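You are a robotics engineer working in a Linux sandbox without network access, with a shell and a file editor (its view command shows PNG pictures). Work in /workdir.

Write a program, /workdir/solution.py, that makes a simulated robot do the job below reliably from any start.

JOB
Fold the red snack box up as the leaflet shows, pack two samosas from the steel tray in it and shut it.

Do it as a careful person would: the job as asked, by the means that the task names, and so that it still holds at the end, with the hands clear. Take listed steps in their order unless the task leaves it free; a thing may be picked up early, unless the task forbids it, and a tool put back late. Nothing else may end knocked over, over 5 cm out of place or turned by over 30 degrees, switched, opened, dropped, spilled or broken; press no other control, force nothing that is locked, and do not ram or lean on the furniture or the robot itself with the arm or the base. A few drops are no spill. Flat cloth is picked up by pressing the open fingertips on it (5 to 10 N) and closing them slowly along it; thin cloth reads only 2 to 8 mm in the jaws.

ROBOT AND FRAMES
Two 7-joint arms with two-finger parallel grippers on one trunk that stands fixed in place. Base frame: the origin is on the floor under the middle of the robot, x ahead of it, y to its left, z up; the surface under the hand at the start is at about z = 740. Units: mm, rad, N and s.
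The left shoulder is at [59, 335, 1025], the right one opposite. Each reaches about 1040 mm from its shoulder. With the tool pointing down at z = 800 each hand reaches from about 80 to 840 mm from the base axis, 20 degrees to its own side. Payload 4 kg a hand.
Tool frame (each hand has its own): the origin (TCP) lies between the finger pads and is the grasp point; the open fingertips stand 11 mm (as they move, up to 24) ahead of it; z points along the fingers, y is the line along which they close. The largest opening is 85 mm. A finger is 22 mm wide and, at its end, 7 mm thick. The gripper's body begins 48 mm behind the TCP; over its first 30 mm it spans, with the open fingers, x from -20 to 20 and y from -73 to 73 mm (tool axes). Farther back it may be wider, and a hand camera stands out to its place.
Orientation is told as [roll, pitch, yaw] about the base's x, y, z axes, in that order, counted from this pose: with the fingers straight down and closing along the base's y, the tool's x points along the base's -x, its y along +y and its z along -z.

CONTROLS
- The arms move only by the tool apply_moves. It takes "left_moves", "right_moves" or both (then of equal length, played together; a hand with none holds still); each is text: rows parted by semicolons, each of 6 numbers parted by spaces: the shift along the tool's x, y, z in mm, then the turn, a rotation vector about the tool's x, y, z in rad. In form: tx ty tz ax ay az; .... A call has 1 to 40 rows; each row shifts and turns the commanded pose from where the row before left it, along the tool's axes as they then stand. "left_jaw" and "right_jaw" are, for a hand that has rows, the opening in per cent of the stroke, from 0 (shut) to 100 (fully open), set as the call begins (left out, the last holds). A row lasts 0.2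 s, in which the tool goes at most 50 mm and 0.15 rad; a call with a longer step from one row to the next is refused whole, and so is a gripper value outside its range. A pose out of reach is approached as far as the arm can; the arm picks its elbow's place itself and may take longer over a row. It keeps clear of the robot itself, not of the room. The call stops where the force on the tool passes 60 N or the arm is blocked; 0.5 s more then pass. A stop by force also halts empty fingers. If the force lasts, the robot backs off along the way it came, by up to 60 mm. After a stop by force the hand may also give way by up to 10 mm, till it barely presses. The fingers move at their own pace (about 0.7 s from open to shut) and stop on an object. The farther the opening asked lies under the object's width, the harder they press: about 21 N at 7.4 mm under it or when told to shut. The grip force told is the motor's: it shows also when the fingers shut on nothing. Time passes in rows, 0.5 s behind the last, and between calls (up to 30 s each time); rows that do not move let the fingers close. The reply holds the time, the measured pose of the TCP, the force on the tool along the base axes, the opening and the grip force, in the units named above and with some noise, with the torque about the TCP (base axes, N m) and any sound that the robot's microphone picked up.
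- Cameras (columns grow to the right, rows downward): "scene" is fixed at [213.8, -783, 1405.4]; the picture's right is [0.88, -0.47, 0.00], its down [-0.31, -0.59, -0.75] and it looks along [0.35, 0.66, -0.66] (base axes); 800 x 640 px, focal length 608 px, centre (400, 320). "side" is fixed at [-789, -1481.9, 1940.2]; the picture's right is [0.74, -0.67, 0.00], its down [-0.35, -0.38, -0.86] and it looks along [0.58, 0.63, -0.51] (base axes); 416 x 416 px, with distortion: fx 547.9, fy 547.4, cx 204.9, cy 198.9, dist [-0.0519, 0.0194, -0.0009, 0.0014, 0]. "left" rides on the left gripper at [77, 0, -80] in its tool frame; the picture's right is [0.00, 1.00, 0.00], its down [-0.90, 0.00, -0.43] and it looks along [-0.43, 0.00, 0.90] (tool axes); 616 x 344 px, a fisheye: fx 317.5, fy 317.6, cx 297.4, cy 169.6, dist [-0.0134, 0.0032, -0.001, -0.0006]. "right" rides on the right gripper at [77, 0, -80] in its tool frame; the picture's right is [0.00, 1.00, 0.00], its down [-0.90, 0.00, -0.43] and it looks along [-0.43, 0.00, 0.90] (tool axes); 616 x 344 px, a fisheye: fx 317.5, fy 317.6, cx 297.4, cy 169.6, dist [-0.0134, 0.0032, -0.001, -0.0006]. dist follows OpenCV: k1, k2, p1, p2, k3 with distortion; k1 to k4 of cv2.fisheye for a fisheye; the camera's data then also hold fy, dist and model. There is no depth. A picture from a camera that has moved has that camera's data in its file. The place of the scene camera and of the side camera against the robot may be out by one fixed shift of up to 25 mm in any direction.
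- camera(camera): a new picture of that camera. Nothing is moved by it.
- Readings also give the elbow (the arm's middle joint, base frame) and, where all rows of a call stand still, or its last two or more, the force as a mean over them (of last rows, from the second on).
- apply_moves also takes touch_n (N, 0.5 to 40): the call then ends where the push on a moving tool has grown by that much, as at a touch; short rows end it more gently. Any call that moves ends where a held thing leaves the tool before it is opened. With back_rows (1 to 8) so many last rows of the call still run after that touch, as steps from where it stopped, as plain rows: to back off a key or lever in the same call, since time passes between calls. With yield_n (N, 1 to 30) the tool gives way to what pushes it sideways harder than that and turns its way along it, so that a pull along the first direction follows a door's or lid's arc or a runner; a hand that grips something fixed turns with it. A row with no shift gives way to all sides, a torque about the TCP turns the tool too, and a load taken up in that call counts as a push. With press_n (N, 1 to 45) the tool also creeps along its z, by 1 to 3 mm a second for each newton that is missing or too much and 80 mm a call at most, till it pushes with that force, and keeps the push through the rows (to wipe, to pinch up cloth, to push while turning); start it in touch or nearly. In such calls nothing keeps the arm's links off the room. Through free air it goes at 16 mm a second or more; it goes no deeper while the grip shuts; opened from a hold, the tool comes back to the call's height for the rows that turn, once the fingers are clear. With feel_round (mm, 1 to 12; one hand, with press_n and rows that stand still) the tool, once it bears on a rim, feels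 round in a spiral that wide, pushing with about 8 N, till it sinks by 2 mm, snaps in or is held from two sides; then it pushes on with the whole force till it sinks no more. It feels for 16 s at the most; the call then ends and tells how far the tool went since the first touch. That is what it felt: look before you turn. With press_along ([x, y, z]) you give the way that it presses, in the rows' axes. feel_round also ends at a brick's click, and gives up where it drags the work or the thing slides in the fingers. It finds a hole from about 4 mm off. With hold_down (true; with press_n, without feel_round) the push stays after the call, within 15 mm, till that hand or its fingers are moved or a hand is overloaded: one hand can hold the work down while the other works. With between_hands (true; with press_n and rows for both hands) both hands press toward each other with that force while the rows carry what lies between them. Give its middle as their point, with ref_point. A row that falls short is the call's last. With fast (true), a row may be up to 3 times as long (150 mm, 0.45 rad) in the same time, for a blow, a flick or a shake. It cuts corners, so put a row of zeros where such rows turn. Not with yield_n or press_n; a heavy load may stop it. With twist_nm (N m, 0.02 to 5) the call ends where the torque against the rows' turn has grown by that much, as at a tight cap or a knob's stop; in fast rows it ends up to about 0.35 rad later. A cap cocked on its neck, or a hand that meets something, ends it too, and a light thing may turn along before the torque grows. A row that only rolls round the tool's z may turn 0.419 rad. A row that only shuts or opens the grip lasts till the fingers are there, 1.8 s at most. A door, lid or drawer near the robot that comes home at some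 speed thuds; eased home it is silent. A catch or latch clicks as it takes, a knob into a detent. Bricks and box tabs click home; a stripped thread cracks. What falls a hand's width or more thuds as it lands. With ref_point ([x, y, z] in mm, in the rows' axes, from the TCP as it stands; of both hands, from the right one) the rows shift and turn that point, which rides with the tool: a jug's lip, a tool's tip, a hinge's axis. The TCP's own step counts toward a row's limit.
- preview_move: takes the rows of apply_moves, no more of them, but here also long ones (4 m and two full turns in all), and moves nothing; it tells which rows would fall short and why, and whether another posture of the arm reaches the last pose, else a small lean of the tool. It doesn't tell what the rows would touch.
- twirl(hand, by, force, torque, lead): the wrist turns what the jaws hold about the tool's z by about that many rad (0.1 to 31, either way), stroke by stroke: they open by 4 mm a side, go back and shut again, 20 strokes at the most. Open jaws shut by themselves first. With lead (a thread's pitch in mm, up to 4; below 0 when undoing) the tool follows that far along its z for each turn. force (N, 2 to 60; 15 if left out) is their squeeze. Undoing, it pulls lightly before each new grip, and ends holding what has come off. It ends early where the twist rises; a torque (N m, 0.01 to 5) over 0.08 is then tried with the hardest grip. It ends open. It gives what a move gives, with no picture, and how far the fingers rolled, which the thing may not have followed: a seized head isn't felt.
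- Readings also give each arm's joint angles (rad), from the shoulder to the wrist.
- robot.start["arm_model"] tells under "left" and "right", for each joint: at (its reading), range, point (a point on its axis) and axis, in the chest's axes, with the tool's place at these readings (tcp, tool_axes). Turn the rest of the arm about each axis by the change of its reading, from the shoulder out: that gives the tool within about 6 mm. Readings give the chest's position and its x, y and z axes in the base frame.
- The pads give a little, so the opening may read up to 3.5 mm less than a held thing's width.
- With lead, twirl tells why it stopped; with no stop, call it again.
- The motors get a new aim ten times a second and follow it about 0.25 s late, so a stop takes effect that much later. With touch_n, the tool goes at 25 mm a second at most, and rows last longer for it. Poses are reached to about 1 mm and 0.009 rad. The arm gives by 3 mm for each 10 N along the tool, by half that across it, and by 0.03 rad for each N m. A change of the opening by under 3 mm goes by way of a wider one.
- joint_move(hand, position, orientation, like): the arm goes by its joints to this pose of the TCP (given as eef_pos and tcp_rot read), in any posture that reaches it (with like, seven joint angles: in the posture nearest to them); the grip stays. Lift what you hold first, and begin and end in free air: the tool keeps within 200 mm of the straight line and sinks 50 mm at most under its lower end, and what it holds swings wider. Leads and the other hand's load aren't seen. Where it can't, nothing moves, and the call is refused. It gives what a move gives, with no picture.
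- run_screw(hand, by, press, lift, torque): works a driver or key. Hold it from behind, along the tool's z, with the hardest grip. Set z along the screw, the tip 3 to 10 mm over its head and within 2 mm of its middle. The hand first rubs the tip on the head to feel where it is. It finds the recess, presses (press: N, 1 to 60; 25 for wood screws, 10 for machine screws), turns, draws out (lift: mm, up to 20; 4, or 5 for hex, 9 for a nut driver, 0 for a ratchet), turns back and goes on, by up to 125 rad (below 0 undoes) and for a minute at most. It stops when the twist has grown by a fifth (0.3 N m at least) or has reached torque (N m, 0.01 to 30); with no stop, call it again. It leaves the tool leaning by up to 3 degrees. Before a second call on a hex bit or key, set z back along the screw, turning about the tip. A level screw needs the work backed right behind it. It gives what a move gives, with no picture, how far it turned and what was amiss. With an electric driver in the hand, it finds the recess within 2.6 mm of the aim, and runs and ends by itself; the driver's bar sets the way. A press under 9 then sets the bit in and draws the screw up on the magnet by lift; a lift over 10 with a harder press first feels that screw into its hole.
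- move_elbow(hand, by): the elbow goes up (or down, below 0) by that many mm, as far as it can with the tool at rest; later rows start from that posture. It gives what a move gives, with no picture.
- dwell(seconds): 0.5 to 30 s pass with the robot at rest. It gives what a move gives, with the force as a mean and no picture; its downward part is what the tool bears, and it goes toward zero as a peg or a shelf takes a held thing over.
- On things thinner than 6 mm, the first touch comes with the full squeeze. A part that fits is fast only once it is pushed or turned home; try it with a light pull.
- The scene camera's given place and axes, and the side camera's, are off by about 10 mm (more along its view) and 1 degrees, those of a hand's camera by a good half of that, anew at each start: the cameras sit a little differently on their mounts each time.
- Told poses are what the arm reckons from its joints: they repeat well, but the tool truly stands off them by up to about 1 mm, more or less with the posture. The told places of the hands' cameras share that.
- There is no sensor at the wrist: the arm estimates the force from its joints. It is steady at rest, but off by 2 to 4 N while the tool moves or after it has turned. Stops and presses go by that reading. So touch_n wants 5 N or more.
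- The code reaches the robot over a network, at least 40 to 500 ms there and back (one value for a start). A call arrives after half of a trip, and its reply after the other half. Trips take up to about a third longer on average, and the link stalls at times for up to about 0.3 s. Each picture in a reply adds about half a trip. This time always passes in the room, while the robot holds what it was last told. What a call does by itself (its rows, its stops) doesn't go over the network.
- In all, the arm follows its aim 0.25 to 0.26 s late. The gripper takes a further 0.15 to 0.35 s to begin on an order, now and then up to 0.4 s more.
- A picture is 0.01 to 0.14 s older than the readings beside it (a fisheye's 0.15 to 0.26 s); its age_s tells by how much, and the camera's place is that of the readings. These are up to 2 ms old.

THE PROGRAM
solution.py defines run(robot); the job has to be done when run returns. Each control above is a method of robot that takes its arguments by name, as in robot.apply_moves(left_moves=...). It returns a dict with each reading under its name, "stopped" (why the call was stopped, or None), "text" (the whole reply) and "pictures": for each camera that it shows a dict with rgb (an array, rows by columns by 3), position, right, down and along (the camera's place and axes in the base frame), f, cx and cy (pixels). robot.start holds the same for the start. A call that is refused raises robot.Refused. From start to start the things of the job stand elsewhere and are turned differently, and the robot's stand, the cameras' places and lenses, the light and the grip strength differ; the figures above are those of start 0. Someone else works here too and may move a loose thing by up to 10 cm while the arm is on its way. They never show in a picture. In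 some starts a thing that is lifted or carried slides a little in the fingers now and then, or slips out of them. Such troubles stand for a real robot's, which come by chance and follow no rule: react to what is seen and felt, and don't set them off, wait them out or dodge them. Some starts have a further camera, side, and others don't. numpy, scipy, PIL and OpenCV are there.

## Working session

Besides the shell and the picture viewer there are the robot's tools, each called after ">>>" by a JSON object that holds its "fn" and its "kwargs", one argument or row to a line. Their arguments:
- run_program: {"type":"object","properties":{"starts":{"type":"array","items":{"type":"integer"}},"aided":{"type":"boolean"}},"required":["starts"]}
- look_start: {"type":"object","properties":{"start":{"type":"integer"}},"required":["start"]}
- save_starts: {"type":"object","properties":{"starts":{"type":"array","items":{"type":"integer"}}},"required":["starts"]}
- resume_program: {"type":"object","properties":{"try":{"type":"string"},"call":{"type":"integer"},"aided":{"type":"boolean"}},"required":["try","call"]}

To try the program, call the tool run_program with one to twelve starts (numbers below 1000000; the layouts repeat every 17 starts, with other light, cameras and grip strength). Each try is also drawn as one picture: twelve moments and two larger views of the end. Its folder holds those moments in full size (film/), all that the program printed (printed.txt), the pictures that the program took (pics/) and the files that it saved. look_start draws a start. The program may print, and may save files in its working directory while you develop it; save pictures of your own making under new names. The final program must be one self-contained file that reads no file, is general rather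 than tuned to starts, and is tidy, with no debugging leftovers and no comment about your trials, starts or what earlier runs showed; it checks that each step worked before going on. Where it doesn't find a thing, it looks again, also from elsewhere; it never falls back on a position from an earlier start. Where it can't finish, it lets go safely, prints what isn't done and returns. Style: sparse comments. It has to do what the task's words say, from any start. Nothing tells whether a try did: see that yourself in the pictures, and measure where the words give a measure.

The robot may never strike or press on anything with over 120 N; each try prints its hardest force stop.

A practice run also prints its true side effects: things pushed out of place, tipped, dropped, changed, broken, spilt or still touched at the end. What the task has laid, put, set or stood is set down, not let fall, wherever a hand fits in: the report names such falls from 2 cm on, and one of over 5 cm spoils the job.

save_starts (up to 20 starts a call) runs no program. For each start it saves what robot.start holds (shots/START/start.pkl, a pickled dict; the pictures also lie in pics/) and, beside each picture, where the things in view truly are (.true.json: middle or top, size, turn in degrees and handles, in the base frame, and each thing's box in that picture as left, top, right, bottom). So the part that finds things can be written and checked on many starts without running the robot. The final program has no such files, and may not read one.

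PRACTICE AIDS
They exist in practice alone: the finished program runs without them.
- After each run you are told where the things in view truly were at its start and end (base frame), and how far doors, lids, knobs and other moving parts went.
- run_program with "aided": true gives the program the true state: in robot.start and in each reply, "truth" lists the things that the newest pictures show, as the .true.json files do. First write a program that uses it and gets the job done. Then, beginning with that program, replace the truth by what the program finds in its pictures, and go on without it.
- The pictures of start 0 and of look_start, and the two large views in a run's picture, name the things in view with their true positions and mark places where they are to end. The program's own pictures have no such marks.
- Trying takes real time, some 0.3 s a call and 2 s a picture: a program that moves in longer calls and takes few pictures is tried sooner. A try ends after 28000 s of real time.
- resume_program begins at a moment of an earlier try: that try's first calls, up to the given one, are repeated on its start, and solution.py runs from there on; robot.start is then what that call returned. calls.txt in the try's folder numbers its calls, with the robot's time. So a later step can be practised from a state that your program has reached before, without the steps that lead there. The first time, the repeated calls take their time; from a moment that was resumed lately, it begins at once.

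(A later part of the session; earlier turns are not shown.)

```bash
cd /workdir && cat src/e_steps.py
```

```text
# ---------------------------------------------------------------- folding

LOCKED = {('side', 1): 89.5, ('side', -1): 89.5, ('ear', 1, 1): 89.5, ('ear', -1, 1): 89.5,
          'front': 89.5, 'top': 85, 'inner': 95}


def fold_side(rig, extra, s):
    """Rubs the side's edge up with one pad of the open hand, then bends the side well past upright."""
    name, turn, tip = ('side', s), attitude(90, 3 * s), pad(-s, OPEN)

    def at(u, v, h):
        return rig.at((u * s, v, h), turn, tip)

    def edge(angle):
        return WALL * (unit(angle) - (1, 0))

    def face(angle):
        u, h = (SIDE_U, 1.5) + 39 * unit(angle) + 0.5 * unit(angle + 90)
        return at(u, -30, h)

    rig.hold(LEFT, (-30 * s, 45), 30, 40, (8 * s, 0))
    rig.travel(RIGHT, at(150, -70, 130), at(150, 5, 90), jaw=OPEN)
    rig.confirm()
    if rig.box[name] < 12:
        rig.move(RIGHT, at(150, 5, 8))
        rig.move(RIGHT, at(150, 5, -1.5), at(132.5 - extra, 5, -1.5), step=5)
        rig.move(RIGHT, *[at(132.5 - extra + u, 5, h) for u, h in map(edge, range(4, 41, 4))])
        rig.move(RIGHT, at(150, 5, 25), step=10)
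    else:
        rig.move(RIGHT, at(152, 5, 25))
    rig.move(RIGHT, at(152, -30, 3), step=10)
    over = 147 + extra
    rig.move(RIGHT, *[at(140.5 + u, -30, max(3, h - 11)) for u, h in map(edge, range(15, 76, 6))],
             *map(face, np.linspace(82, over, 9)))
    rig.wait(6)
    rig.move(RIGHT, *map(face, np.linspace(over - 12, 72, 6)))
    rig.shift(RIGHT, (0, -20, 70))
    rig.home(RIGHT)


def fold_ear(rig, extra, s, e):
    """Sweeps an ear inwards with the shut fingers."""
    hand, yaw, over = (LEFT, 250, 135 + extra) if e > 0 else (RIGHT, 100 - 10 * s, 155 + extra / 2)
    if e > 0:
        rig.hold(RIGHT, (0, -50), -30, 35)
    else:
        rig.hold(LEFT, (0, 55), 30, 30)

    def at(slant, angle, h=10, clear=0):
        turn = attitude(yaw, slant, 10 * e)
        along, out = np.r_[unit(90 + angle) * (s, e), 0], np.r_[unit(angle) * (s, e), 0]
        finger = np.abs(out @ turn[:, :2]) @ (11, 7)
        return rig.at(((SIDE_U + 1.5) * s, EAR_V * e, h) + 40 * along + (1.5 + finger + clear) * out, turn)

    slant = rig.easiest(hand, (0, -10, 10, -20), lambda k: [at(k, a, h, 24 * (a == 0))
                                                            for a in (0, 60, over) for h in (10, 110)])
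    rig.travel(hand, at(slant, 0, 110, 24), jaw=0)
    rig.confirm()
    rig.move(hand, at(slant, 0, 10, 24), at(slant, 0, 10, 8), *[at(slant, a) for a in np.linspace(5, over, 16)], step=20)
    rig.wait(5)
    rig.move(hand, *[at(slant, a) for a in np.linspace(over - 15, 60, 5)], at(slant, 60, 100), step=20)
    rig.home(hand)


def inner_point(front, top, inner, r):
    """v and h of the inner wall's red face, r from its crease."""
    return ((END_V, 1.5) + WALL * unit(front) + TOP * unit(front + top)
            + r * unit(front + top + inner) + 1.5 * unit(front + top + inner - 90))


def fold_front(rig, extra):
    """Rubs the front edge up, raises the front wall and rolls its two strips over the ears."""
    def at(point, lean, slant=0):
        return rig.at((0, *point), attitude(180, slant, lean), (0, 7, 24.2))

    rig.hold(RIGHT, (0, -50), -30, 35)
    rig.travel(LEFT, at((203, 100), -3), jaw=0)
    rig.confirm()
    slant = rig.easiest(LEFT, (0, -10, -20, -30), lambda k: [at((200, 12), 25, k), at((54, 50), 0, k)])
    rig.move(LEFT, at((203, 8), -3))
    if inner_point(rig.box['front'], rig.box['top'], rig.box['inner'], 48)[1] < 14:
        rig.move(LEFT, at((203, -1.5), -3), at((187 - extra, -1.5), -3), step=5)
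        rig.move(LEFT, *[at((v - extra, h), -3) for v, h in ((187, 8), (184, 18), (177, 31), (167, 44))], step=5)
        rig.wait(3)
    rig.move(LEFT, at((203, 30), 0), at((200, 12), 25, slant), at((185, 12), 25, slant), step=10)
    path = [inner_point(a, 21, 9, 48) - 15 * unit(65) for a in (10, 20, 30)]
    path += [inner_point(a, 22, 9, 34) for a in range(45, 101, 11)]
    rig.move(LEFT, *[at(point, 25, slant) for point in path], step=5)
    # The top strip now wedges on the ears, so that the inner crease takes the rest of the fold.
    rig.move(LEFT, *[at(inner_point(91, 35, inner, 38), max(0, 30 - inner / 2), slant)
                     for inner in range(25, 91, 13)], step=2)
    rig.wait(5)
    rig.move(LEFT, *[at(point, 0, slant) for point in ((48, 60), (62, 92), (100, 115), (160, 125))], step=15)
    rig.home(LEFT)


def lock_front(rig, extra):
    """Pinches the inner wall against the front wall and presses the wall's top till the tabs click."""
    def at(point, opening, lean, side):
        return rig.at((-48, *point), attitude(180, np.interp(lean, (0, 45), (min(slant, -10), slant)), lean),
                      pad(side, opening))

    def jaws(fold):
        """The outer pad's place, the opening and the lean that fold the strips by so much."""
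        top = np.interp(fold, (70, 120, 170), (22, 25, 45))
        outer = np.array((93.5, np.interp(fold, (70, 110, 170), (31, 28, 18))))
        v, h = inner_point(89, top, fold - top, 36) - outer
        return outer, np.hypot(v, h), np.arctan2(h, -v) / DEG

    def pinch(folds, give=(0, 0)):
        for outer, opening, lean in map(jaws, folds):
            rig.move(LEFT, *[at(outer + give, opening, lean, -1)] * 2, jaw=opening, step=4)

    def shut(start):
        pinch(np.linspace(start, 170, int((170 - start) / 12) + 1)[1:])
        rig.move(LEFT, *[at((EAR_V, 17), 0, 0, 0)] * 4, jaw=0)
        return rig.opening(LEFT) < 17.5

    def press(u, v, h):
        return rig.at((u, v, h), attitude(90, 22, -20))

    rig.hold(RIGHT, (0, -50), -30, 35)
    slant = rig.easiest(LEFT, (-10, 0, 10, 20, -20, -30), lambda k: [
        rig.at((-48, v, h), attitude(180, k, lean)) for v, h, lean in ((190, 110, 48), (90, 30, 0))])
    rest = np.clip(rig.box['top'] + rig.box['inner'], 50, 85)
    fold = max(70, rest + 10)
    _, opening, lean = jaws(fold)
    rig.travel(LEFT, at((165, 125), opening, lean, 1), jaw=opening)
    rig.confirm()
    rig.move(LEFT, at(inner_point(35, 22, rest - 55, 36), opening, lean, 1))
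    rig.move(LEFT, *[at(inner_point(front, 22, a - 22, 36), opening, lean, 1)
                     for front, a in zip((45, 60, 75, 89), np.linspace(rest, fold, 4))], step=8)
    if not shut(fold):
        # The top strip has taken too much of the fold: levering over the ears shifts it to the inner crease.
        pinch((140, 115))
        pinch((115, 125, 135, 145), (14, 0))
        rig.wait(4)
        pinch((125,), (7, 0))
        if not shut(112):
            raise Blocked('the inner wall jams')
    rig.let_go()
    rig.move(RIGHT, press(72, 0, 100), press(72, 50, 100), press(72, 85, 70))
    rig.move(RIGHT, press(72, 82, 38 - extra), step=2)
    for opening in (13.5, 0, 13, 0, 13):
        rig.jaw(LEFT, opening, 5)
        if opening and rig.clicks >= 2:
            break
    rig.move(RIGHT, press(72, 82, 31), step=2)
    rig.wait(4)
    rig.shift(RIGHT, (10, -20, 70))
    rig.home(RIGHT)
    rig.jaw(LEFT, 50, 3)
    rig.home(LEFT)


def fold_back(rig, extra):
    """Tips the box to get a finger under the lid, swings the lid up and pushes the back wall upright."""
    def at(point, slant):
        return rig.at((0, *point), attitude(90, slant, -35), (-11, 0, 24.2))

    def under_lid(rise, r):
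        return at((-END_V, -1.5) + WALL * unit(172) + r * unit(180 - rise), slant)

    def behind(angle, r):
        return at((-END_V, 1.5) + r * unit(180 - angle), slant)

    def tipped(angle, h=22):
        return rig.at((0, 93, 0) + rx(-angle) @ (0, EAR_V - 93, h), attitude(180, grip_slant, angle))

    rig.locked = LOCKED
    slant = rig.easiest(RIGHT, (0, 10, -10, 20, -20, -30), lambda k: [at((-375, 18), k), at((-90, 60), k)])
    grip_slant = rig.easiest(LEFT, (0, -10, -20), lambda k: [rig.at((0, EAR_V, 22), attitude(180, k, -9))])
    if rig.box['back'] + rig.box['lid'] < 12:
        rig.travel(LEFT, tipped(0, 90), jaw=40)
        rig.travel(RIGHT, at((-375, 90), slant), jaw=0)
        rig.confirm()
        rig.move(LEFT, tipped(0))
        rig.jaw(LEFT, 3.4)
        rig.move(LEFT, *map(tipped, (3, 6, 9 + extra / 2)))
        rig.move(RIGHT, at((-375, 18), slant), at((-334, 18), slant), step=20)
        rig.move(LEFT, *map(tipped, (6, 3, 0)))
        rig.jaw(LEFT, 34, 3)
        rig.shift(LEFT, (0, 0, 70))
        rig.hold(LEFT, (0, -12), 25, 35)
    else:
        rig.hold(LEFT, (0, -12), 25, 35)
        rig.travel(RIGHT, at((-410, 280), slant), at((-385, 18), slant), at((-334, 18), slant), jaw=0)
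    rig.box = rig.box.changed({'back': 44, 'lid': 30})
    rig.move(RIGHT, *[under_lid(rise, 193) for rise in (15, 30, 45, 60, 75, 90, 103)])
    rig.move(RIGHT, *[at(point, slant) for point in ((-100, 110), (-122, 70), (-150, 40), (-180, 15))])
    rig.move(RIGHT, at((-140, 15), slant), behind(28, 34), behind(43, 37), behind(58, 40), behind(78, 41),
             behind(95 + extra, 41), step=10)
    rig.wait(5)
    rig.move(RIGHT, *[behind(angle, 43) for angle in (73, 58, 43, 33)], at((-260, 50), slant))
    rig.move(RIGHT, at((-300, 200), slant), rig.at((20, -280, 300), attitude(120, 0, -15)))
    rig.home(RIGHT)


def on_lid(rig, point, turn, tip=CLOSED, slope=180, share=1):
    """A pose in the lid's frame: u across, f out of its grey face, s up from its crease.

    A lid steeper than slope is taken as drawn back by that share of the way to it.
    """
    back = share * max(rig.box['back'] + rig.box['lid'] - slope, 0)
    wall, lid = rig.box['back'] - back / 2, rig.box['lid'] - back / 2
    frame = rx(90 - wall - lid)
    crease = np.r_[0, (-END_V, 1.5) + WALL * unit(180 - wall)]
    return rig.at(crease + frame @ point, frame @ turn, tip)


def over_wing(rig, s):
    return on_lid(rig, (135 * s, 0, 240), attitude(180, 0, 90 - rig.box['back'] - rig.box['lid']))


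def roll_wing(rig, extra, s):
    """Grips a wing from above and turns it inwards."""
    def grip(slant, angle, height=134):
        spin = rz(angle * s)
        return on_lid(rig, (WING_U * s, 0, height) + spin @ (31 * s, 0, 0), spin @ attitude(180, slant * s),
                      slope=80, share=np.clip((angle - 70) / 20, 0, 1))

    rig.hold(LEFT, (0, -55), 20, 42)
    slant = rig.easiest(RIGHT, (14, 11, 8), lambda k: [grip(k, 0), grip(k, 118)])
    rig.look()
    start = max(rig.box['wing', s], 0)
    rig.travel(RIGHT, over_wing(rig, s), grip(slant, start, 190), jaw=50)
    rig.move(RIGHT, grip(slant, start))
    rig.jaw(RIGHT, 0)
    rig.move(RIGHT, *[grip(slant, a) for a in np.linspace(start, 118, 12)[1:]], turn=6)
    rig.wait(5)
    rig.move(RIGHT, *[grip(slant, a) for a in np.linspace(118, 70, 5)])
    rig.jaw(RIGHT, 32, 3)
    rig.move(RIGHT, grip(slant, 70, 200))
    rig.home(RIGHT)


def pinch_wing(rig, extra, s):
    """Takes wing and lid between the fingers and presses the wing flat, so that it stays bent."""
    def fork(u, opening, front, height=140):
        middle = front - opening / 2
        return on_lid(rig, (u * s, middle, height), attitude(180, 0, -0.6 * middle), (0, 0, 23.5))

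    rig.hold(LEFT, (0, -55), 20, 42)
    rig.travel(RIGHT, over_wing(rig, s), fork(135, 42, 30, 190), jaw=42)
    rig.move(RIGHT, fork(135, 42, 30))
    rig.move(RIGHT, fork(78 - extra, 42, 30), step=6)
    rig.move(RIGHT, *[fork(78 - extra, *jaws) for jaws in ((42, 30), (30, 24), (20, 17), (7.5, 6.5))], jaw=7.5)
    rig.wait(5)
    rig.move(RIGHT, *[fork(80, 42, 30)] * 3, jaw=42)
    rig.move(RIGHT, fork(135, 42, 30), fork(135, 42, 30, 190), step=15)
    rig.home(RIGHT)


def roll_flap(rig, extra):
    """Grips the flap and bends it forward while drawing the lid back, out of the other arm's way."""
    def grip(share, angle, height=9):
        spin = rx(-angle)
        return on_lid(rig, (20, 0, LID) + spin @ (0, 0, height), spin @ attitude(180, -10), slope=41, share=share)

    rig.hold(LEFT, (0, 5), 25, 25)
    rig.look()
    start, over = max(rig.box['flap'], 0), 95 + extra
    rig.travel(RIGHT, grip(0, start, 90), jaw=50)
    rig.move(RIGHT, grip(0, start))
    rig.jaw(RIGHT, 0)
    rig.move(RIGHT, *[grip(k, start + k * (over - start)) for k in np.linspace(0, 1, 10)[1:]], turn=6)
    rig.wait(4)
    rig.move(RIGHT, *[grip(*pair) for pair in ((1, 80), (1, 68), (1, 56), (0.7, 56), (0.4, 56), (0.2, 56))])
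    rig.jaw(RIGHT, 42, 3)
    rig.move(RIGHT, grip(0.2, 56, 90))
    rig.home(RIGHT)
    rig.home(LEFT)


def lid_point(back, lid, s, clear=0, flap=0, d=0):
    """v and h of the red face, s along the lid and d along its flap."""
    slope = 180 - back - lid
    return ((-END_V, 1.5) + WALL * unit(180 - back) + s * unit(slope) + d * unit(slope - flap)
            + (1.5 + clear) * unit(slope - flap + 90))


def shut_lid(rig, extra):
    """The right hand lowers the lid; the left tucks the flap in behind the front wall and presses the lid home."""
    def behind(point, slant):
        return rig.at((0, *point), attitude(90, slant, -35), (-11, 0, 24.2))

    def ahead(point, lean, tip):
        return rig.at((0, *point), attitude(180, left_slant, lean), tip)

    def on_flap(lid, flap, d, clear=0, inward=0):
        return ahead(lid_point(86, lid, LID, clear, flap, d) - (inward, 0), 32, pad(-1, 33))

    left_slant = rig.easiest(LEFT, (0, -10, -20), lambda k: [
        rig.at((0, v, 30), attitude(180, k, lean)) for v, lean in ((120, 45), (65, 8))])
    slant = rig.easiest(RIGHT, (0, 10, 20, -10), lambda k: [behind((-95, 40), k), behind((-220, 130), k)])
    back, lid = rig.box['back'], rig.box['lid']
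    rig.move(LEFT, *[ahead(point, 45, (0, 7, 24.2)) for point in ((120, 100), (110, 30), (93.5, 30))], step=20, jaw=0)
    start, clear = lid_point(back, lid, 100, 35), lid_point(back, lid, LID)[0] - 70
    rig.travel(RIGHT, *[behind(point, slant) for point in ((clear, 290), (clear, start[1]), start)], jaw=0)
    rig.move(RIGHT, *[behind(lid_point(*angles, 100), slant) for angles in (
        (back, lid), (55, 32), (70, 36), (85, 40), (91, 47), (91, 57))], step=8)
    rig.shift(LEFT, (0, 40, 10))
    rig.travel(LEFT, ahead((160, 170), 32, pad(-1, 33)), jaw=33)
    rig.look({'back': 85, 'lid': 64})
    rig.move(LEFT, on_flap(64, 53, 24, 25), on_flap(64, 53, 24), on_flap(67, 54, 24), step=15)
    rig.move(RIGHT, *[behind(point, slant) for point in ((-30, 130), (-125, 90), (-115, 40), (-95, 40))], step=20)
    rig.move(LEFT, *[on_flap(*angles, 0, 2) for angles in (
        (67, 75, 24), (69, 95, 23), (74, 102, 22), (79, 100, 22), (84, 96, 22))], step=3)
    v, h = rig.tip(LEFT, pad(1, 33))[1:] - (0, 1)
    rig.move(LEFT, *[ahead((v, h), 32 - 6 * k, pad(1, 33 + 7 * k)) for k in range(1, 5)], jaw=61)
    rig.move(LEFT, ahead((v + 1, 49 - extra), 8, pad(1, 61)), step=2)
    rig.wait(6)
    rig.shift(LEFT, (0, 0, 15), step=3)
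    rig.shift(RIGHT, (0, -60, 60))
    rig.box = rig.box.changed({'back': 0})
    rig.home(LEFT)
    rig.home(RIGHT)
```

```bash
cd /workdir && cat src/f_job.py
```

```text
# ---------------------------------------------------------------- the whole job

SURVEY = {RIGHT: (((0, -130), 250, 100), ((50, -80), 250, 180), ((0, -40), 250, 260), ((0, -100), 130, 180)),
          LEFT: (((0, 0), 250, 100), ((50, 40), 250, 180), ((0, 60), 250, 250), ((0, 100), 130, 180))}
FLAT = np.r_[40, 40, 10, np.full(len(STATE) - 3, 0.05)]
LONG_FIT = (20, 20, 12, 8, 5, 4, 4, 4)
MIDDLE = -80


def find_blank(views):
    middle = Box(np.r_[450, -150, np.zeros(len(STATE) - 2)])
    return search_box(views, middle, np.array((252, 300)), range(-66, 67, 6))


def survey(rig):
    """Finds the flat blank and calibrates the cameras on it. Returns the hands' views."""
    views = [View(camera, rig.robot.start['pictures'][camera], rig.reading) for camera in rig.mounts]
    for hand in HANDS:
        rig.straighten(hand, parked(hand))
    for _ in range(3):
        rig.wait(0.5)
        rig.box = find_blank(views + [rig.view('scene')])[0]
        views = []
        for hand, spots in SURVEY.items():
            for point, height, yaw in spots:
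                rig.travel(hand, rig.viewpoint(hand, point, height, yaw - rig.box['turn']), jaw=OPEN)
                rig.wait(0.5)
                views.append(rig.view(hand))
            rig.travel(hand, parked(hand))
        fit = max((Fit(views, box, FLAT, rig.mounts, True, LONG_FIT) for box in find_blank(views)), key=Fit.score)
        if min(Fit([view], fit.box, FLAT / 100, fit.mounts, spans=(4,)).support()[0] for view in views) > 0.6:
            break
        views = views[-3:]
    else:
        raise Failed('the flat box was not found')
    rig.box, rig.mounts = fit.box, fit.mounts
    return [view.mount(rig.mounts[view.camera]) for view in views]


def free_table(box, views):
    """A function that tells, for places of the blank, how far it stays from all but bare table."""
    cell = 4
    area = table_grid(box.origin[:2], (480, 640), cell)
    free = np.uint8(box.cast(box.origin + (0, 0, 1e5), area.reshape(-1, 3))[1].reshape(area.shape[:2]) >= 0)
    free = cv2.dilate(free, np.ones((5, 5), np.uint8))
    for view in views:
        wood = np.uint8((view.sample(bare_wood(view), area - (0, 0, CARD)) > 0.5) & ~view.hidden(area))
        free |= cv2.morphologyEx(wood, cv2.MORPH_OPEN, np.ones((3, 3), np.uint8))
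    free = cv2.morphologyEx(free, cv2.MORPH_CLOSE, np.ones((2, 2), np.uint8))
    edge = np.argmax(free.mean(0) > 0.25)
    free[:, max(edge - 4, 0):edge + 2] = 1  # the table's near edge needs less room than things do
    space = cell * cv2.distanceTransform(np.pad(free, 1), cv2.DIST_L2, 5)[1:-1, 1:-1]
    rim = np.vstack([panel.marks[::4, :2] for panel in PANELS.values()])

    def clearance(places):
        c, s = unit(places[:, 2:])
        x = places[:, :1] + c * rim[:, 0] - s * rim[:, 1] - area[0, 0, 0]
        y = places[:, 1:2] + s * rim[:, 0] + c * rim[:, 1] - area[0, 0, 1]
        return space[np.clip(y / cell + 0.5, 0, space.shape[0] - 1).astype(int),
                     np.clip(x / cell + 0.5, 0, space.shape[1] - 1).astype(int)].min(1)

    return clearance


def pushed(box, pushes):
    """Places of the blank after pushes, each a shift across its length and a turn about its middle."""
    shift, turn = pushes.T
    middle = box.world((0, MIDDLE, 0))[:2, None] + shift * unit(box['turn'] + turn / 2)
    return np.r_[middle - MIDDLE * unit(box['turn'] + turn + 90), [box['turn'] + turn]].T


def best_push(box, clearance):
    """The push over free table that lays the blank best for both arms; zero if it lies well."""
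    pushes = np.stack(np.meshgrid(np.arange(-220, 221, 4), np.arange(-44, 45, 2)), -1).reshape(-1, 2)
    places, effort = pushed(box, pushes), np.abs(pushes) @ (1, 4)
    x, _, turn = places.T
    cost = (((x - 435 + 1.8 * turn) / 22) ** 2 + ((turn + 6) / 9) ** 2
            + (np.maximum(40 - clearance(places), 0) / 9) ** 2 + 1.5 * (effort > 0) + effort / 400)
    least = min(12, clearance(box.values[None, :3])[0] - 4)
    return next(push for push in pushes[np.argsort(cost)]
                if clearance(pushed(box, np.linspace((0, 0), push, 12))).min() >= least)


def push_blank(rig, push):
    """Each hand sets its shut fingers on the table beside the blank and pushes at the edge."""
    edges = {LEFT: (SIDE_U + WALL, 50), RIGHT: (WING_U + 41, -240)}
    sides = {hand: 1 if push[0] < push[1] * DEG * (v - MIDDLE) else -1 for hand, (_, v) in edges.items()}
    rows = int(max(np.abs(push) @ (1, 3) / 8, 6))
    boxes = [Box(np.r_[p, rig.box.values[3:]]) for p in pushed(rig.box, np.linspace((0, 0), push, rows))]

    def at(hand, slant, box, h=0, clear=0):
        s, (u, v) = sides[hand], edges[hand]
        R = box.axes @ attitude(90, -s * slant) @ DOWN
        first, point = (b.world(((u + clear) * s, v, h)) for b in (boxes[0], box))
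        # The near edge may lie flush with the table's: there the fingers sink only after the first bit.
        sink = np.interp(np.linalg.norm(point - first) + 20 * (s > 0), (8, 18), (-1, 1 + slant / 10))
        return point - (0, 0, sink) - R @ (0, 7 * s, 24.2), R

    slants = {hand: rig.easiest(hand, (8, 15, 25, 35), lambda k: [at(hand, k, boxes[i]) for i in (0, -1)])
              for hand in HANDS}
    for hand in HANDS:
        rig.travel(hand, at(hand, slants[hand], boxes[0], 130, -40), jaw=0)
    if rig.look() > 4:
        return
    for hand, slant in slants.items():
        rig.move(hand, at(hand, slant, boxes[0], 60, 5), at(hand, slant, boxes[0], 10, 5), at(hand, slant, boxes[0], clear=5))
    rig.play({hand: [at(hand, slant, box) for box in boxes] + [
        at(hand, slant, boxes[-1], *up) for up in ((0, 0), (2, 3), (14, 4), (50, 0), (90, -10))]
        for hand, slant in slants.items()})
    rig.box = boxes[-1]
    for hand in HANDS:
        rig.home(hand)
    rig.look()


def make_room(rig, views):
    clearance = free_table(rig.box, views)
    for _ in range(4):
        push = best_push(rig.box, clearance)
        if not push.any():
            break
        try:
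            push_blank(rig, push)
        except Blocked:
            retreat(rig)
            rig.inspect({}, ())
    for hand in HANDS:
        rig.home(hand)


def samosas_seen(rig, centre, half=400, cell=2.5):
    rig.wait(0.5)
    return find_samosas(rig.view(LEFT), centre, half, cell)


def corners(rig, samosa):
    middle, angle = samosa
    return rig.box.local([np.r_[middle + (2 * SAMOSA - 2) * unit(angle + k), TABLE] for k in (0, 120, 240)])[:, :2]


def packed(rig, samosa):
    """It lies in the box, clear of where the wings and the flap come down."""
    u, v = corners(rig, samosa).T
    return np.abs(u).max() < 82 and v.min() > -86 and v.max() < 72


def look_in_box(rig):
    rig.travel(LEFT, rig.viewpoint(LEFT, (-30, 30), 170), jaw=OPEN)
    return [s for s in samosas_seen(rig, rig.box.origin[:2], 130, 1.5) if np.abs(corners(rig, s).mean(0)).max() < 95]


def find_loose_samosa(rig):
    for point in ((0, 300), (-120, 420), (120, 420), (-150, 100), (150, 100)):
        rig.travel(LEFT, rig.viewpoint(LEFT, point, 230), jaw=OPEN)
        for samosa in samosas_seen(rig, rig.box.world((*point, 0))[:2]):
            if not packed(rig, samosa):
                return samosa
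    raise Failed('no further samosa was found')


def samosa_grip(rig, samosa, others, height):
    """A pose with one pad at a tip and the other at the side opposite, the fingers clear of other things."""
    def cost(angle):
        fingers = np.array([samosa[0] + r * unit(angle) for r in (52, -35)])
        clear = [np.linalg.norm(fingers - middle, axis=1).min() - 45 for middle, _ in others]
        u, v = np.abs(rig.box.local(np.c_[fingers, (0, 0)])[:, :2]).T
        clear += list(np.abs(np.maximum(u - SIDE_U, v - EAR_V)) - 25)
        return abs(angle % 180 - 90) / 30 - min(min(clear), 18)

    angle = min(samosa[1] + np.array((0, 120, 240)), key=cost)
    return np.r_[samosa[0] + (SAMOSA / 2 - 1) * unit(angle), TABLE + height], rz(angle % 180 + 90) @ DOWN


def pick_samosa(rig, samosa):
    """Looks from close by till the samosa is seen at rest, and grips it. True if it is held."""
    others = []
    for _ in range(4):
        rig.travel(LEFT, samosa_grip(rig, samosa, others, 120), jaw=76)
        before, seen = samosa[0], samosas_seen(rig, samosa[0], 180, 1)
        if not seen:
            return False
        samosa, *others = sorted(seen, key=lambda s: np.linalg.norm(s[0] - before))
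        if np.linalg.norm(samosa[0] - before) < 6:
            rig.travel(LEFT, samosa_grip(rig, samosa, others, 70))
            if rig.move(LEFT, samosa_grip(rig, samosa, others, 26), step=5, touch_n=8):
                return False
            rig.jaw(LEFT, 50, 6)
            rig.shift(LEFT, (0, 0, 30), step=10)
            return rig.opening(LEFT) > 51
    return False


def place_samosa(rig, place):
    """Carries the samosa low over the table, over the front wall, and sets it down."""
    slant = rig.easiest(LEFT, (0, -10, -20), lambda k: [rig.at((*place, 26), attitude(180, k), (0, 0, 0))])

    def over(*point):
        return rig.at(point, attitude(180, slant), (0, 0, 0))

    u, v, _ = rig.box.local(rig.aim[LEFT][0])
    way = [over(u, 190, 58), over(u, 150, 90)] if v > 190 else [rig.shifted(LEFT, (0, 0, 34))]
    try:
        rig.move(LEFT, *way, over(*place, 90), step=25)
        if rig.opening(LEFT) > 51 and not rig.move(LEFT, over(*place, 45), step=5, touch_n=12):
            rig.move(LEFT, over(*place, 25), step=3, touch_n=8)
    except Blocked:
        rig.shift(LEFT, (0, 0, 25 - rig.box.local(rig.aim[LEFT][0])[2]), step=3, touch_n=8)
    rig.jaw(LEFT, 68)


def pack_samosas(rig, extra):
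    for _ in range(6):
        inside = look_in_box(rig)
        good = [corners(rig, s).mean(0) for s in inside if packed(rig, s)]
        rig.packed = len(good)
        if rig.packed >= 2:
            break
        samosa = next((s for s in inside if not packed(rig, s)), None) or find_loose_samosa(rig)
        if pick_samosa(rig, samosa):
            places = [(38, -6), (-38, -6)]
            place_samosa(rig, max(places, key=lambda p: min([np.linalg.norm(g - p) for g in good], default=0)))
        rig.shift(LEFT, (0, 0, 80), step=20)
    rig.home(LEFT)


def bent(name, angle):
    return lambda rig: rig.box[name] > angle


def front_rolled(rig):
    return rig.box['front'] > 30 and rig.box['top'] + rig.box['inner'] > 45


def front_locked(rig):
    """Seen folded down, and both tabs were heard or it has been pressed home twice."""
    return rig.box['top'] + rig.box['inner'] > 155 and (rig.clicks >= 2 or rig.tries > 1)


def lid_shut(rig):
    return rig.box['back'] > 80 and rig.box['back'] + rig.box['lid'] > 175


# Expected are the angles that the step should leave, others what else may come of it.
Step = namedtuple('Step', 'name act done expected others')


def crease(name, act, panel, least, expected, others):
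    return Step(name, act, bent(panel, least), {panel: expected}, [{panel: angle} for angle in others])


def plan():
    sides, ends = {1: 'far', -1: 'near'}, {1: 'front', -1: 'back'}
    fronts = [dict(front=f, top=t, inner=i) for f in (0, 30, 50, 70) for t, i in ((0, 0), (20, 5), (27, 38), (35, 70))]
    for s in (-1, 1):
        yield crease(f'raise the {sides[s]} side', partial(fold_side, s=s), ('side', s), 72, 82, (0, 20, 40, 60, 105))
    for e, least, expected in ((-1, 82, 90), (1, 70, 80)):
        for s in (1, -1):
            yield crease(f'turn the {sides[s]} {ends[e]} ear in', partial(fold_ear, s=s, e=e), ('ear', s, e),
                         least, expected, (0, 20, 40, 60, 110))
    yield Step('roll the front wall', fold_front, front_rolled, dict(front=50, top=27, inner=38), fronts)
    yield Step('lock the front wall', lock_front, front_locked, LOCKED, fronts[8:])
    yield Step('raise the back wall', fold_back, bent('back', 33), dict(back=45, lid=30),
               [dict(back=b, lid=k) for b in (0, 20, 35, 55) for k in (0, 20, 35, 50, 70)])
    for s in (1, -1):
        yield crease(f'bend the {sides[s]} wing', partial(roll_wing, s=s), ('wing', s), 52, 68, (0, 20, 45, 90))
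    for s in (-1, 1):
        yield crease(f'crease the {sides[s]} wing', partial(pinch_wing, s=s), ('wing', s), 82, 96, (68, 82, 115))
    yield Step('bend the flap', roll_flap, bent('flap', 40), dict(back=37, lid=33, flap=53),
               [dict(flap=angle) for angle in (0, 25, 75)])
    yield Step('pack two samosas', pack_samosas, lambda rig: rig.packed >= 2, {}, [])
    yield Step('shut the lid', shut_lid, lid_shut, dict(back=88, lid=92, flap=87),
               [dict(back=b, lid=k, flap=55) for b in (50, 70, 85) for k in (40, 60, 80)])


def retreat(rig):
    """Lets go of everything and takes the hands clear, first the one that moved last."""
    hands = sorted(HANDS, key=lambda hand: hand != rig.mover)
    for hand in hands:
        if hand != rig.holder:
            rig.sync(hand)
            with suppress(Blocked):
                if rig.opening(hand) > 1.5:
                    rig.jaw(hand, rig.opening(hand) + 45)
                rig.move(hand, (rig.aim[hand][0] - 60 * rig.aim[hand][1][:, 2], rig.aim[hand][1]), step=10)
    for hand in hands:
        rig.home(hand)


def perform(rig, step):
    """Tries the step, each time a little harder, till the pictures show it done."""
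    rig.tries = 0
    for _ in range(7):
        if step.done(rig) or rig.tries == 4:
            break
        try:
            step.act(rig, min(3 * rig.tries, 6))
        except Moved:
            retreat(rig)
            rig.inspect({}, ())
            continue
        except Blocked:
            retreat(rig)
        rig.tries += 1
        rig.inspect(step.expected, step.others)
    if not step.done(rig):
        raise Failed('could not ' + step.name)


def run(robot):
    rig = Rig(robot)
    steps = list(plan())
    try:
        make_room(rig, survey(rig))
        while steps:
            perform(rig, steps[0])
            steps.pop(0)
        print('The box is folded, holds two samosas and is shut.')
    except (Failed, Blocked, robot.Refused) as trouble:
        if rig.box is not None:
            with suppress(Blocked, robot.Refused):
                retreat(rig)
        print('Stopped: %s. Not done: %s.' % (trouble, ', '.join(step.name for step in steps)))
```

```bash
cd /workdir && cat src/c_vision.py; cat mk.py; cat dev/sub.py; cat dev/st.sh; cat dev/t8.py
```

```text
# ---------------------------------------------------------------- seeing

SHOULDER = {LEFT: np.array([60.0, 330, 1025]), RIGHT: np.array([60.0, -330, 1025])}
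UPPER_ARM, FOREARM, WRIST = 421.0, 314.4, 309.5


def tool_pose(reading, hand):
    R = Rotation.from_euler('xyz', reading[hand + '_tcp_rot']).as_matrix() @ DOWN
    return np.array(reading[hand + '_eef_pos'], float), R


def tip_length(opening):
    return float(np.interp(opening, (15, 30, 45, 60, 75, 85), (24.2, 23.4, 21.7, 18.9, 14.7, 11)))


def hand_spheres(pose, opening, whole=True):
    """The hand as rows of x, y, z, radius; without whole, only the fingers."""
    half, tip = opening / 2, tip_length(opening)
    balls = [(0, s * y, z, r) for s in (1, -1) for y, z, r in (
        (half + 3, tip - 8, 12), (half + 3, tip - 22, 12), (half + 5, tip - 36, 14),
        (0.7 * half + 18, tip - 54, 20), (0.3 * half + 40, -62, 22))]
    if whole:
        balls += [(0, 0, z, 44) for z in range(-85, -330, -45)]
        balls += [(80, 0, -95, 32), (-42, 0, -113, 28), (50, 22, -180, 28), (50, -22, -180, 28)]
    balls = np.array(balls, float)
    return np.c_[pose[0] + balls[:, :3] @ pose[1].T, balls[:, 3]]


def robot_spheres(reading, camera):
    """What of the robot may stand in the way of that camera."""
    parts = []
    for hand in HANDS:
        p, R = pose = tool_pose(reading, hand)
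        parts.append(hand_spheres(pose, reading[hand + '_opening'], hand != camera))
        if hand != camera:
            elbow = reading[hand + '_elbow']
            links = np.r_[np.linspace(p - WRIST * R[:, 2], elbow, 8), np.linspace(elbow, SHOULDER[hand], 9)]
            parts.append(np.c_[links, np.full(len(links), 55)])
    return np.vstack(parts)


def balanced(rgb):
    """Logarithms of red, green and blue, with the camera's colour cast taken out."""
    colour = np.log(cv2.GaussianBlur(rgb.astype(np.float32), (0, 0), 0.7) + 8)
    bright = colour[colour.min(-1) > 4.4]
    warmth = bright[:, 0] - bright[:, 2]
    counts, bins = np.histogram(warmth, 25, (-0.24, 0.26))
    grey = bright[np.abs(warmth - bins[counts.argmax()] - 0.01) < 0.03]
    return cv2.split(colour - np.median(grey, 0) if len(grey) else colour)


class View:
    """One picture. A mount is the camera's true shift and turn in its own axes."""

    def __init__(self, camera, picture, reading):
        self.camera, self.picture = camera, picture
        self.told = np.array([picture[k] for k in ('right', 'down', 'along')], float).T
        self.pixel = 1 / picture['f']
        self.spheres = robot_spheres(reading, camera)
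        r, g, b = balanced(picture['rgb'])
        self.warmth, self.redness, self.yellowness = r - b, r - g, g - b
        self.maps = {GREY: np.clip(1 - self.warmth / 0.5, 0, 1.5),
                     RED: np.clip((self.redness - 0.22) / 0.7, 0, 1.2)}
        self.mount(np.zeros(6))

    def mount(self, mount):
        self.eye = np.array(self.picture['position'], float) + self.told @ mount[:3]
        self.axes = self.told @ Rotation.from_rotvec(mount[3:] * DEG).as_matrix()
        return self

    def project(self, points):
        c = self.picture
        x, y, z = np.moveaxis((points - self.eye) @ self.axes, -1, 0)
        if c.get('model') == 'fisheye':
            r = np.hypot(x, y) + 1e-9
            t = np.arctan2(r, z)
            scale = t * np.polyval(np.r_[c['dist'][3::-1], 1], t * t) / r
            a, b = x * scale, y * scale
            ahead = t < 1.05
        else:
            a, b = x / np.maximum(z, 1), y / np.maximum(z, 1)
            ahead = (z > 1) & (a * a + b * b < 1.5)
            if 'dist' in c:
                k1, k2, p1, p2, k3 = c['dist']
                r2 = a * a + b * b
                scale = np.polyval((k3, k2, k1, 1), r2)
                a, b = (a * scale + 2 * p1 * a * b + p2 * (r2 + 2 * a * a),
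                        b * scale + 2 * p2 * a * b + p1 * (r2 + 2 * b * b))
        col, row = c['cx'] + c['f'] * a, c['cy'] + c.get('fy', c['f']) * b
        return np.where(ahead, col, -9).astype(np.float32), row.astype(np.float32)

    def sample(self, image, points):
        """Values of image at a two-dimensional array of points; nan outside the picture."""
        return cv2.remap(image, *self.project(points), cv2.INTER_LINEAR, borderValue=np.nan)

    def hidden(self, points):
        rays, centres = points - self.eye, self.spheres[:, :3] - self.eye
        along = normed(rays) @ centres.T
        inside = dot(centres, centres) - along ** 2 < (self.spheres[:, 3] + 3) ** 2
        return (inside & (along > 0) & (along < np.linalg.norm(rays, axis=-1)[..., None] + 10)).any(-1)

    def match(self, box):
        """How well the picture's colours bear out the box, counted over a fan of rays."""
        a, b = np.meshgrid(np.arange(-54, 54, 0.8) * DEG, np.arange(-31, 31, 0.8) * DEG)
        off_axis = np.hypot(a, b)
        shrink = np.sinc(off_axis / np.pi)
        points = self.eye + 400 * np.stack([a * shrink, b * shrink, np.cos(off_axis)], -1) @ self.axes.T
        grey, red = (self.sample(self.maps[tone], points) for tone in (GREY, RED))
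        shown = np.isfinite(grey) & ~self.hidden(points)
        colour = box.cast(self.eye, points[shown])[0]
        return (np.where(red[shown] > 0.5, 1, -1)[colour == RED].sum()
                + np.where(grey[shown] > 0.5, 0.5, -1)[colour == GREY].sum())

    def edges(self, box, span):
        """Expected border points and how many pixels off each is found; nan where it is not."""
        points, across, owner, colour = box.outline(self.eye, self.pixel)
        steps = np.arange(-span - 3, span + 4)
        lines = points[:, None] + steps[:, None] * across[:, None]
        profile = np.zeros(lines.shape[:2], np.float32)
        for tone in (GREY, RED):
            if (colour == tone).any():
                profile[colour == tone] = self.sample(self.maps[tone], lines[colour == tone])
        keep = np.isfinite(profile[:, span:span + 7]).all(1) & ~self.hidden(points)
        points, across, owner, p = points[keep], across[keep], owner[keep], profile[keep]
        inside = (p[:, :-6] + p[:, 1:-5] + p[:, 2:-4]) / 3
        outside = (p[:, 4:-2] + p[:, 5:-1] + p[:, 6:]) / 3
        drop = np.nan_to_num(np.where(inside > 0.5, inside - outside, 0))
        best = np.argmax(np.minimum(drop, 0.6) + 0.3 * drop - 0.2 * (steps[3:-3] / span) ** 2, 1)
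        rows = np.arange(len(p))[:, None]
        window = best[:, None] + np.arange(7)
        fall = np.maximum(-np.diff(np.nan_to_num(p[rows, window]), axis=1), 0) ** 2
        offset = steps[best + 3] + fall @ np.arange(-2.5, 3) / (fall.sum(1) + 1e-9)
        found = drop[rows[:, 0], best] > 0.3
        found &= ~self.hidden(points + offset[:, None] * across)
        return points, across, owner, np.where(found, offset, np.nan)


class Fit:
    """Moves the box model, and with calibrate the camera mounts, onto the borders seen."""

    def __init__(self, views, box, spread, mounts, calibrate=False, spans=(20, 12, 8, 5, 4, 4)):
        cameras = sorted({v.camera for v in views}) if calibrate else []
        self.mounts = dict(mounts)
        start = np.r_[box.values, np.ravel([mounts[c] for c in cameras])]
        prior = 1 / np.r_[spread, (6, 6, 15, 0.7, 0.7, 0.7) * len(cameras)] ** 2
        x, n = start.copy(), len(STATE)
        for span in spans:
            J, error, weight, owners = self.measure(views, Box(x[:n]), span, cameras)
            found = np.isfinite(error)
            J, e, step = J[found], error[found], np.zeros(len(x))
            for scale in np.geomspace(span / 2, max(span / 8, 0.8), 4):
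                w = weight[found] / (1 + ((e - J @ step) / scale) ** 2) ** 2
                H = J.T @ (J * w[:, None]) + np.diag(prior)
                step = np.linalg.solve(H, J.T @ (w * e) + prior * (start - x))
            x += step
            for k, c in enumerate(cameras):
                self.mounts[c] = x[n + 6 * k:n + 6 * k + 6]
        self.box = Box(x[:n])
        self.sigma = dict(zip(STATE, np.sqrt(np.diag(np.linalg.inv(H)))))
        agree = np.zeros(len(error), bool)
        agree[found] = np.abs(e - J @ step) < 2
        self.expected = np.bincount(owners, minlength=len(NAMES))
        self.agreeing = np.bincount(owners, agree, minlength=len(NAMES))

    def measure(self, views, box, span, cameras):
        creases = [(R @ PANELS[k].axis, t + R @ PANELS[k].point) for k, (R, t) in box.frames.items()]
        axes, pivots = np.array(creases).transpose(1, 0, 2)
        axes[0], pivots[0] = (0, 0, 1), box.origin
        parts = []
        for view in views:
            points, across, owner, offset = view.mount(self.mounts[view.camera]).edges(box, span)
            grad = across / dot(across, across)[:, None]
            turns = dot(np.cross(points[:, None] - pivots, grad[:, None]), axes) * DEG * CARRIES.T[owner]
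            own = -np.c_[grad @ view.axes, np.cross(points - view.eye, grad) @ view.axes * DEG]
            J = np.hstack([grad[:, :2], turns] + [own * (c == view.camera) for c in cameras])
            parts.append((J, offset, np.full(len(J), 0.25), owner))
        return [np.concatenate(part) for part in zip(*parts)]

    def support(self, *names):
        """Share of the expected border that was seen, and how many points that is."""
        pick = [NAMES.index(name) for name in names] or slice(None)
        agreeing = self.agreeing[pick].sum()
        return agreeing / max(self.expected[pick].sum(), 1), agreeing

    def score(self):
        return self.agreeing.sum() - 0.5 * self.expected.sum()


def table_grid(centre, half, cell):
    x, y = np.meshgrid(*[np.arange(c - r, c + r + 1, cell) for c, r in zip(centre, half)])
    return np.stack([x, y, np.full(x.shape, TABLE + CARD)], -1)


def search_box(views, box, half, turns, cell=6):
    """The best few places of the box, as it is folded, within half of where it is thought to be."""
    reach = np.array((420, 420))
    area = table_grid(box.origin[:2], reach + half, cell)
    patch = table_grid(box.origin[:2], reach, cell)
    kernel = np.ones((7, 7), np.uint8)
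    images = []
    for view in views:
        shown = ~view.hidden(area)
        grey, red = (np.minimum(view.sample(view.maps[tone], area), 1) for tone in (GREY, RED))
        wood = 1 - np.maximum(grey, red)
        images.append([np.nan_to_num(m - 0.5) * shown.astype(np.float32) for m in (wood, grey, red)])
    places = []
    for turn in turns:
        turned, total = box.changed({'turn': turn}), 0
        for view, maps in zip(views, images):
            colour, owner = (a.reshape(patch.shape[:2]) for a in turned.cast(view.eye, patch.reshape(-1, 3)))
            body = (owner >= 0).astype(np.uint8)
            masks = (2.0 * (cv2.dilate(body, kernel) - body), colour == GREY, colour == RED)
            total += sum(cv2.matchTemplate(m, k.astype(np.float32), cv2.TM_CCORR) for m, k in zip(maps, masks))
        row, col = np.unravel_index(total.argmax(), total.shape)
        x, y = box.origin[:2] - half + cell * np.array((col, row))
        places.append((total.max(), turned.changed({'x': x, 'y': y})))
    return [place for _, place in sorted(places, key=lambda p: -p[0])[:3]]


def bare_wood(view):
    return ((view.warmth > 0.25) & (view.redness < 0.42) & (view.yellowness > 0.12)
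            & (view.yellowness < 0.52)).astype(np.float32)


SAMOSA = 19.5


def find_samosas(view, centre, half, cell):
    """Yellow triangles as (middle, direction of one tip), the clearest first."""
    wood = bare_wood(view) > 0
    wood = np.median(view.yellowness[wood]) if wood.mean() > 0.05 else 0.27
    area = table_grid(centre, (half, half), cell)
    image = np.minimum(*[view.sample(view.yellowness, area + (0, 0, h)) for h in (2, 19)]) - wood
    image = np.where(np.isnan(image) | view.hidden(area), 0, np.clip(image, -0.15, 0.25)).astype(np.float32)
    spots = table_grid((0, 0), np.full(2, cell * np.ceil(48 / cell)), cell)[..., :2]
    scores = []
    for angle in range(0, 120, 5):
        sides = spots @ np.array([-unit(angle + k) for k in (0, 120, 240)]).T - SAMOSA
        out = sides.max(-1)
        near = np.linalg.norm(spots, axis=-1) < 34
        masks = [near & (out < -1), near & (out < 0) & (out > -4)]
        masks += [near & (sides[..., k] == out) & (out > 0) & (out < 5) for k in range(3)]
        body, rim, *around = [cv2.filter2D(image, -1, np.float32(m / m.sum())) for m in masks]
        clear = (body > 0.05) & (rim - np.max(around, 0) > 0.04)
        scores.append(np.where(clear, rim - np.mean(around, 0), 0))
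    scores, found = np.array(scores), []
    while scores.max() > 0.07:
        k, row, col = np.unravel_index(scores.argmax(), scores.shape)
        found.append((area[row, col, :2], 5 * k))
        scores[:, np.linalg.norm(area - area[row, col], axis=-1) < 40] = 0
    return found


#!/usr/bin/env python3
"""mk.py final | mk.py [last] | mk.py RUN STEP [last]  (prints the call to resume from)"""
import sys,glob,base64,re,py_compile
src=''.join(open(f).read() for f in sorted(glob.glob('/workdir/src/*.py')))
a=sys.argv[1:]
if a!=['final']:
    saved,first,call=None,0,0
    if len(a)>=2:
        run=sorted(glob.glob('/workdir/runs/%s*'%a[0]),key=len)[0]; first=int(a[1]); a=a[2:]
        saved=base64.b64encode(open(run+'/state%02d.pkl'%first,'rb').read()).decode()
        call=int(re.search(r'STEP %d call (\d+)'%first,open(run+'/log.txt').read())[1]); print('resume',run.split('/')[-1],call)
    src+=open('/workdir/dev/debug.py').read()+'SAVED,FIRST,LAST,CALL=%r,%d,%d,%d\n'%(saved,first,int(a[0]) if a else 99,call)
open('/workdir/solution.py','w').write(src); py_compile.compile('/workdir/solution.py',doraise=True)
def sub(f,a,b,n=1):
    f='/workdir/'+f; s=open(f).read(); assert s.count(a)==n,(f,a,s.count(a)); open(f,'w').write(s.replace(a,b))
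def cut(f,a,b,new):
    f='/workdir/'+f; s=open(f).read(); i=s.index(a); j=s.index(b,i) if b else len(s); open(f,'w').write(s[:i]+new+s[j:])
#!/bin/bash
# st.sh RUN STEP [grep]
awk "/STEP $2 /,/STEP $(($2+1)) /" $(ls -d /workdir/runs/$1* | head -1)/log.txt | sed 's/box\[[^]]*\]//; s/the commanded pose.*//; s/approached as far as the arm can//; s/stopped in row//; s/ E[fb][fn]=[0-9]*//g; s/ Sn=[0-9]*//; s/^  #//' | grep -vE ' (home|inspect|look_twice|look|hold|let_go|straighten):' | cut -c1-${3:-120}
exec(open('/workdir/dev/dry.py').read())
for p in ((442,-46,-4),(410,-50,-5),(446,-165,-8),(448,-266,-8),(453,-320,-8),(501,-176,-4),(515,-150,-10),(480,-100,-10),(400,-100,2),(455,-140,3)):
    r=dry(*p,True); G={}
    for l in r.log: G[l[0]]=min(G.get(l[0],999),l[3])
    print(p,worst(r,6),'| gaps',' '.join('%s %d'%kv for kv in G.items() if kv[1]<5))
```

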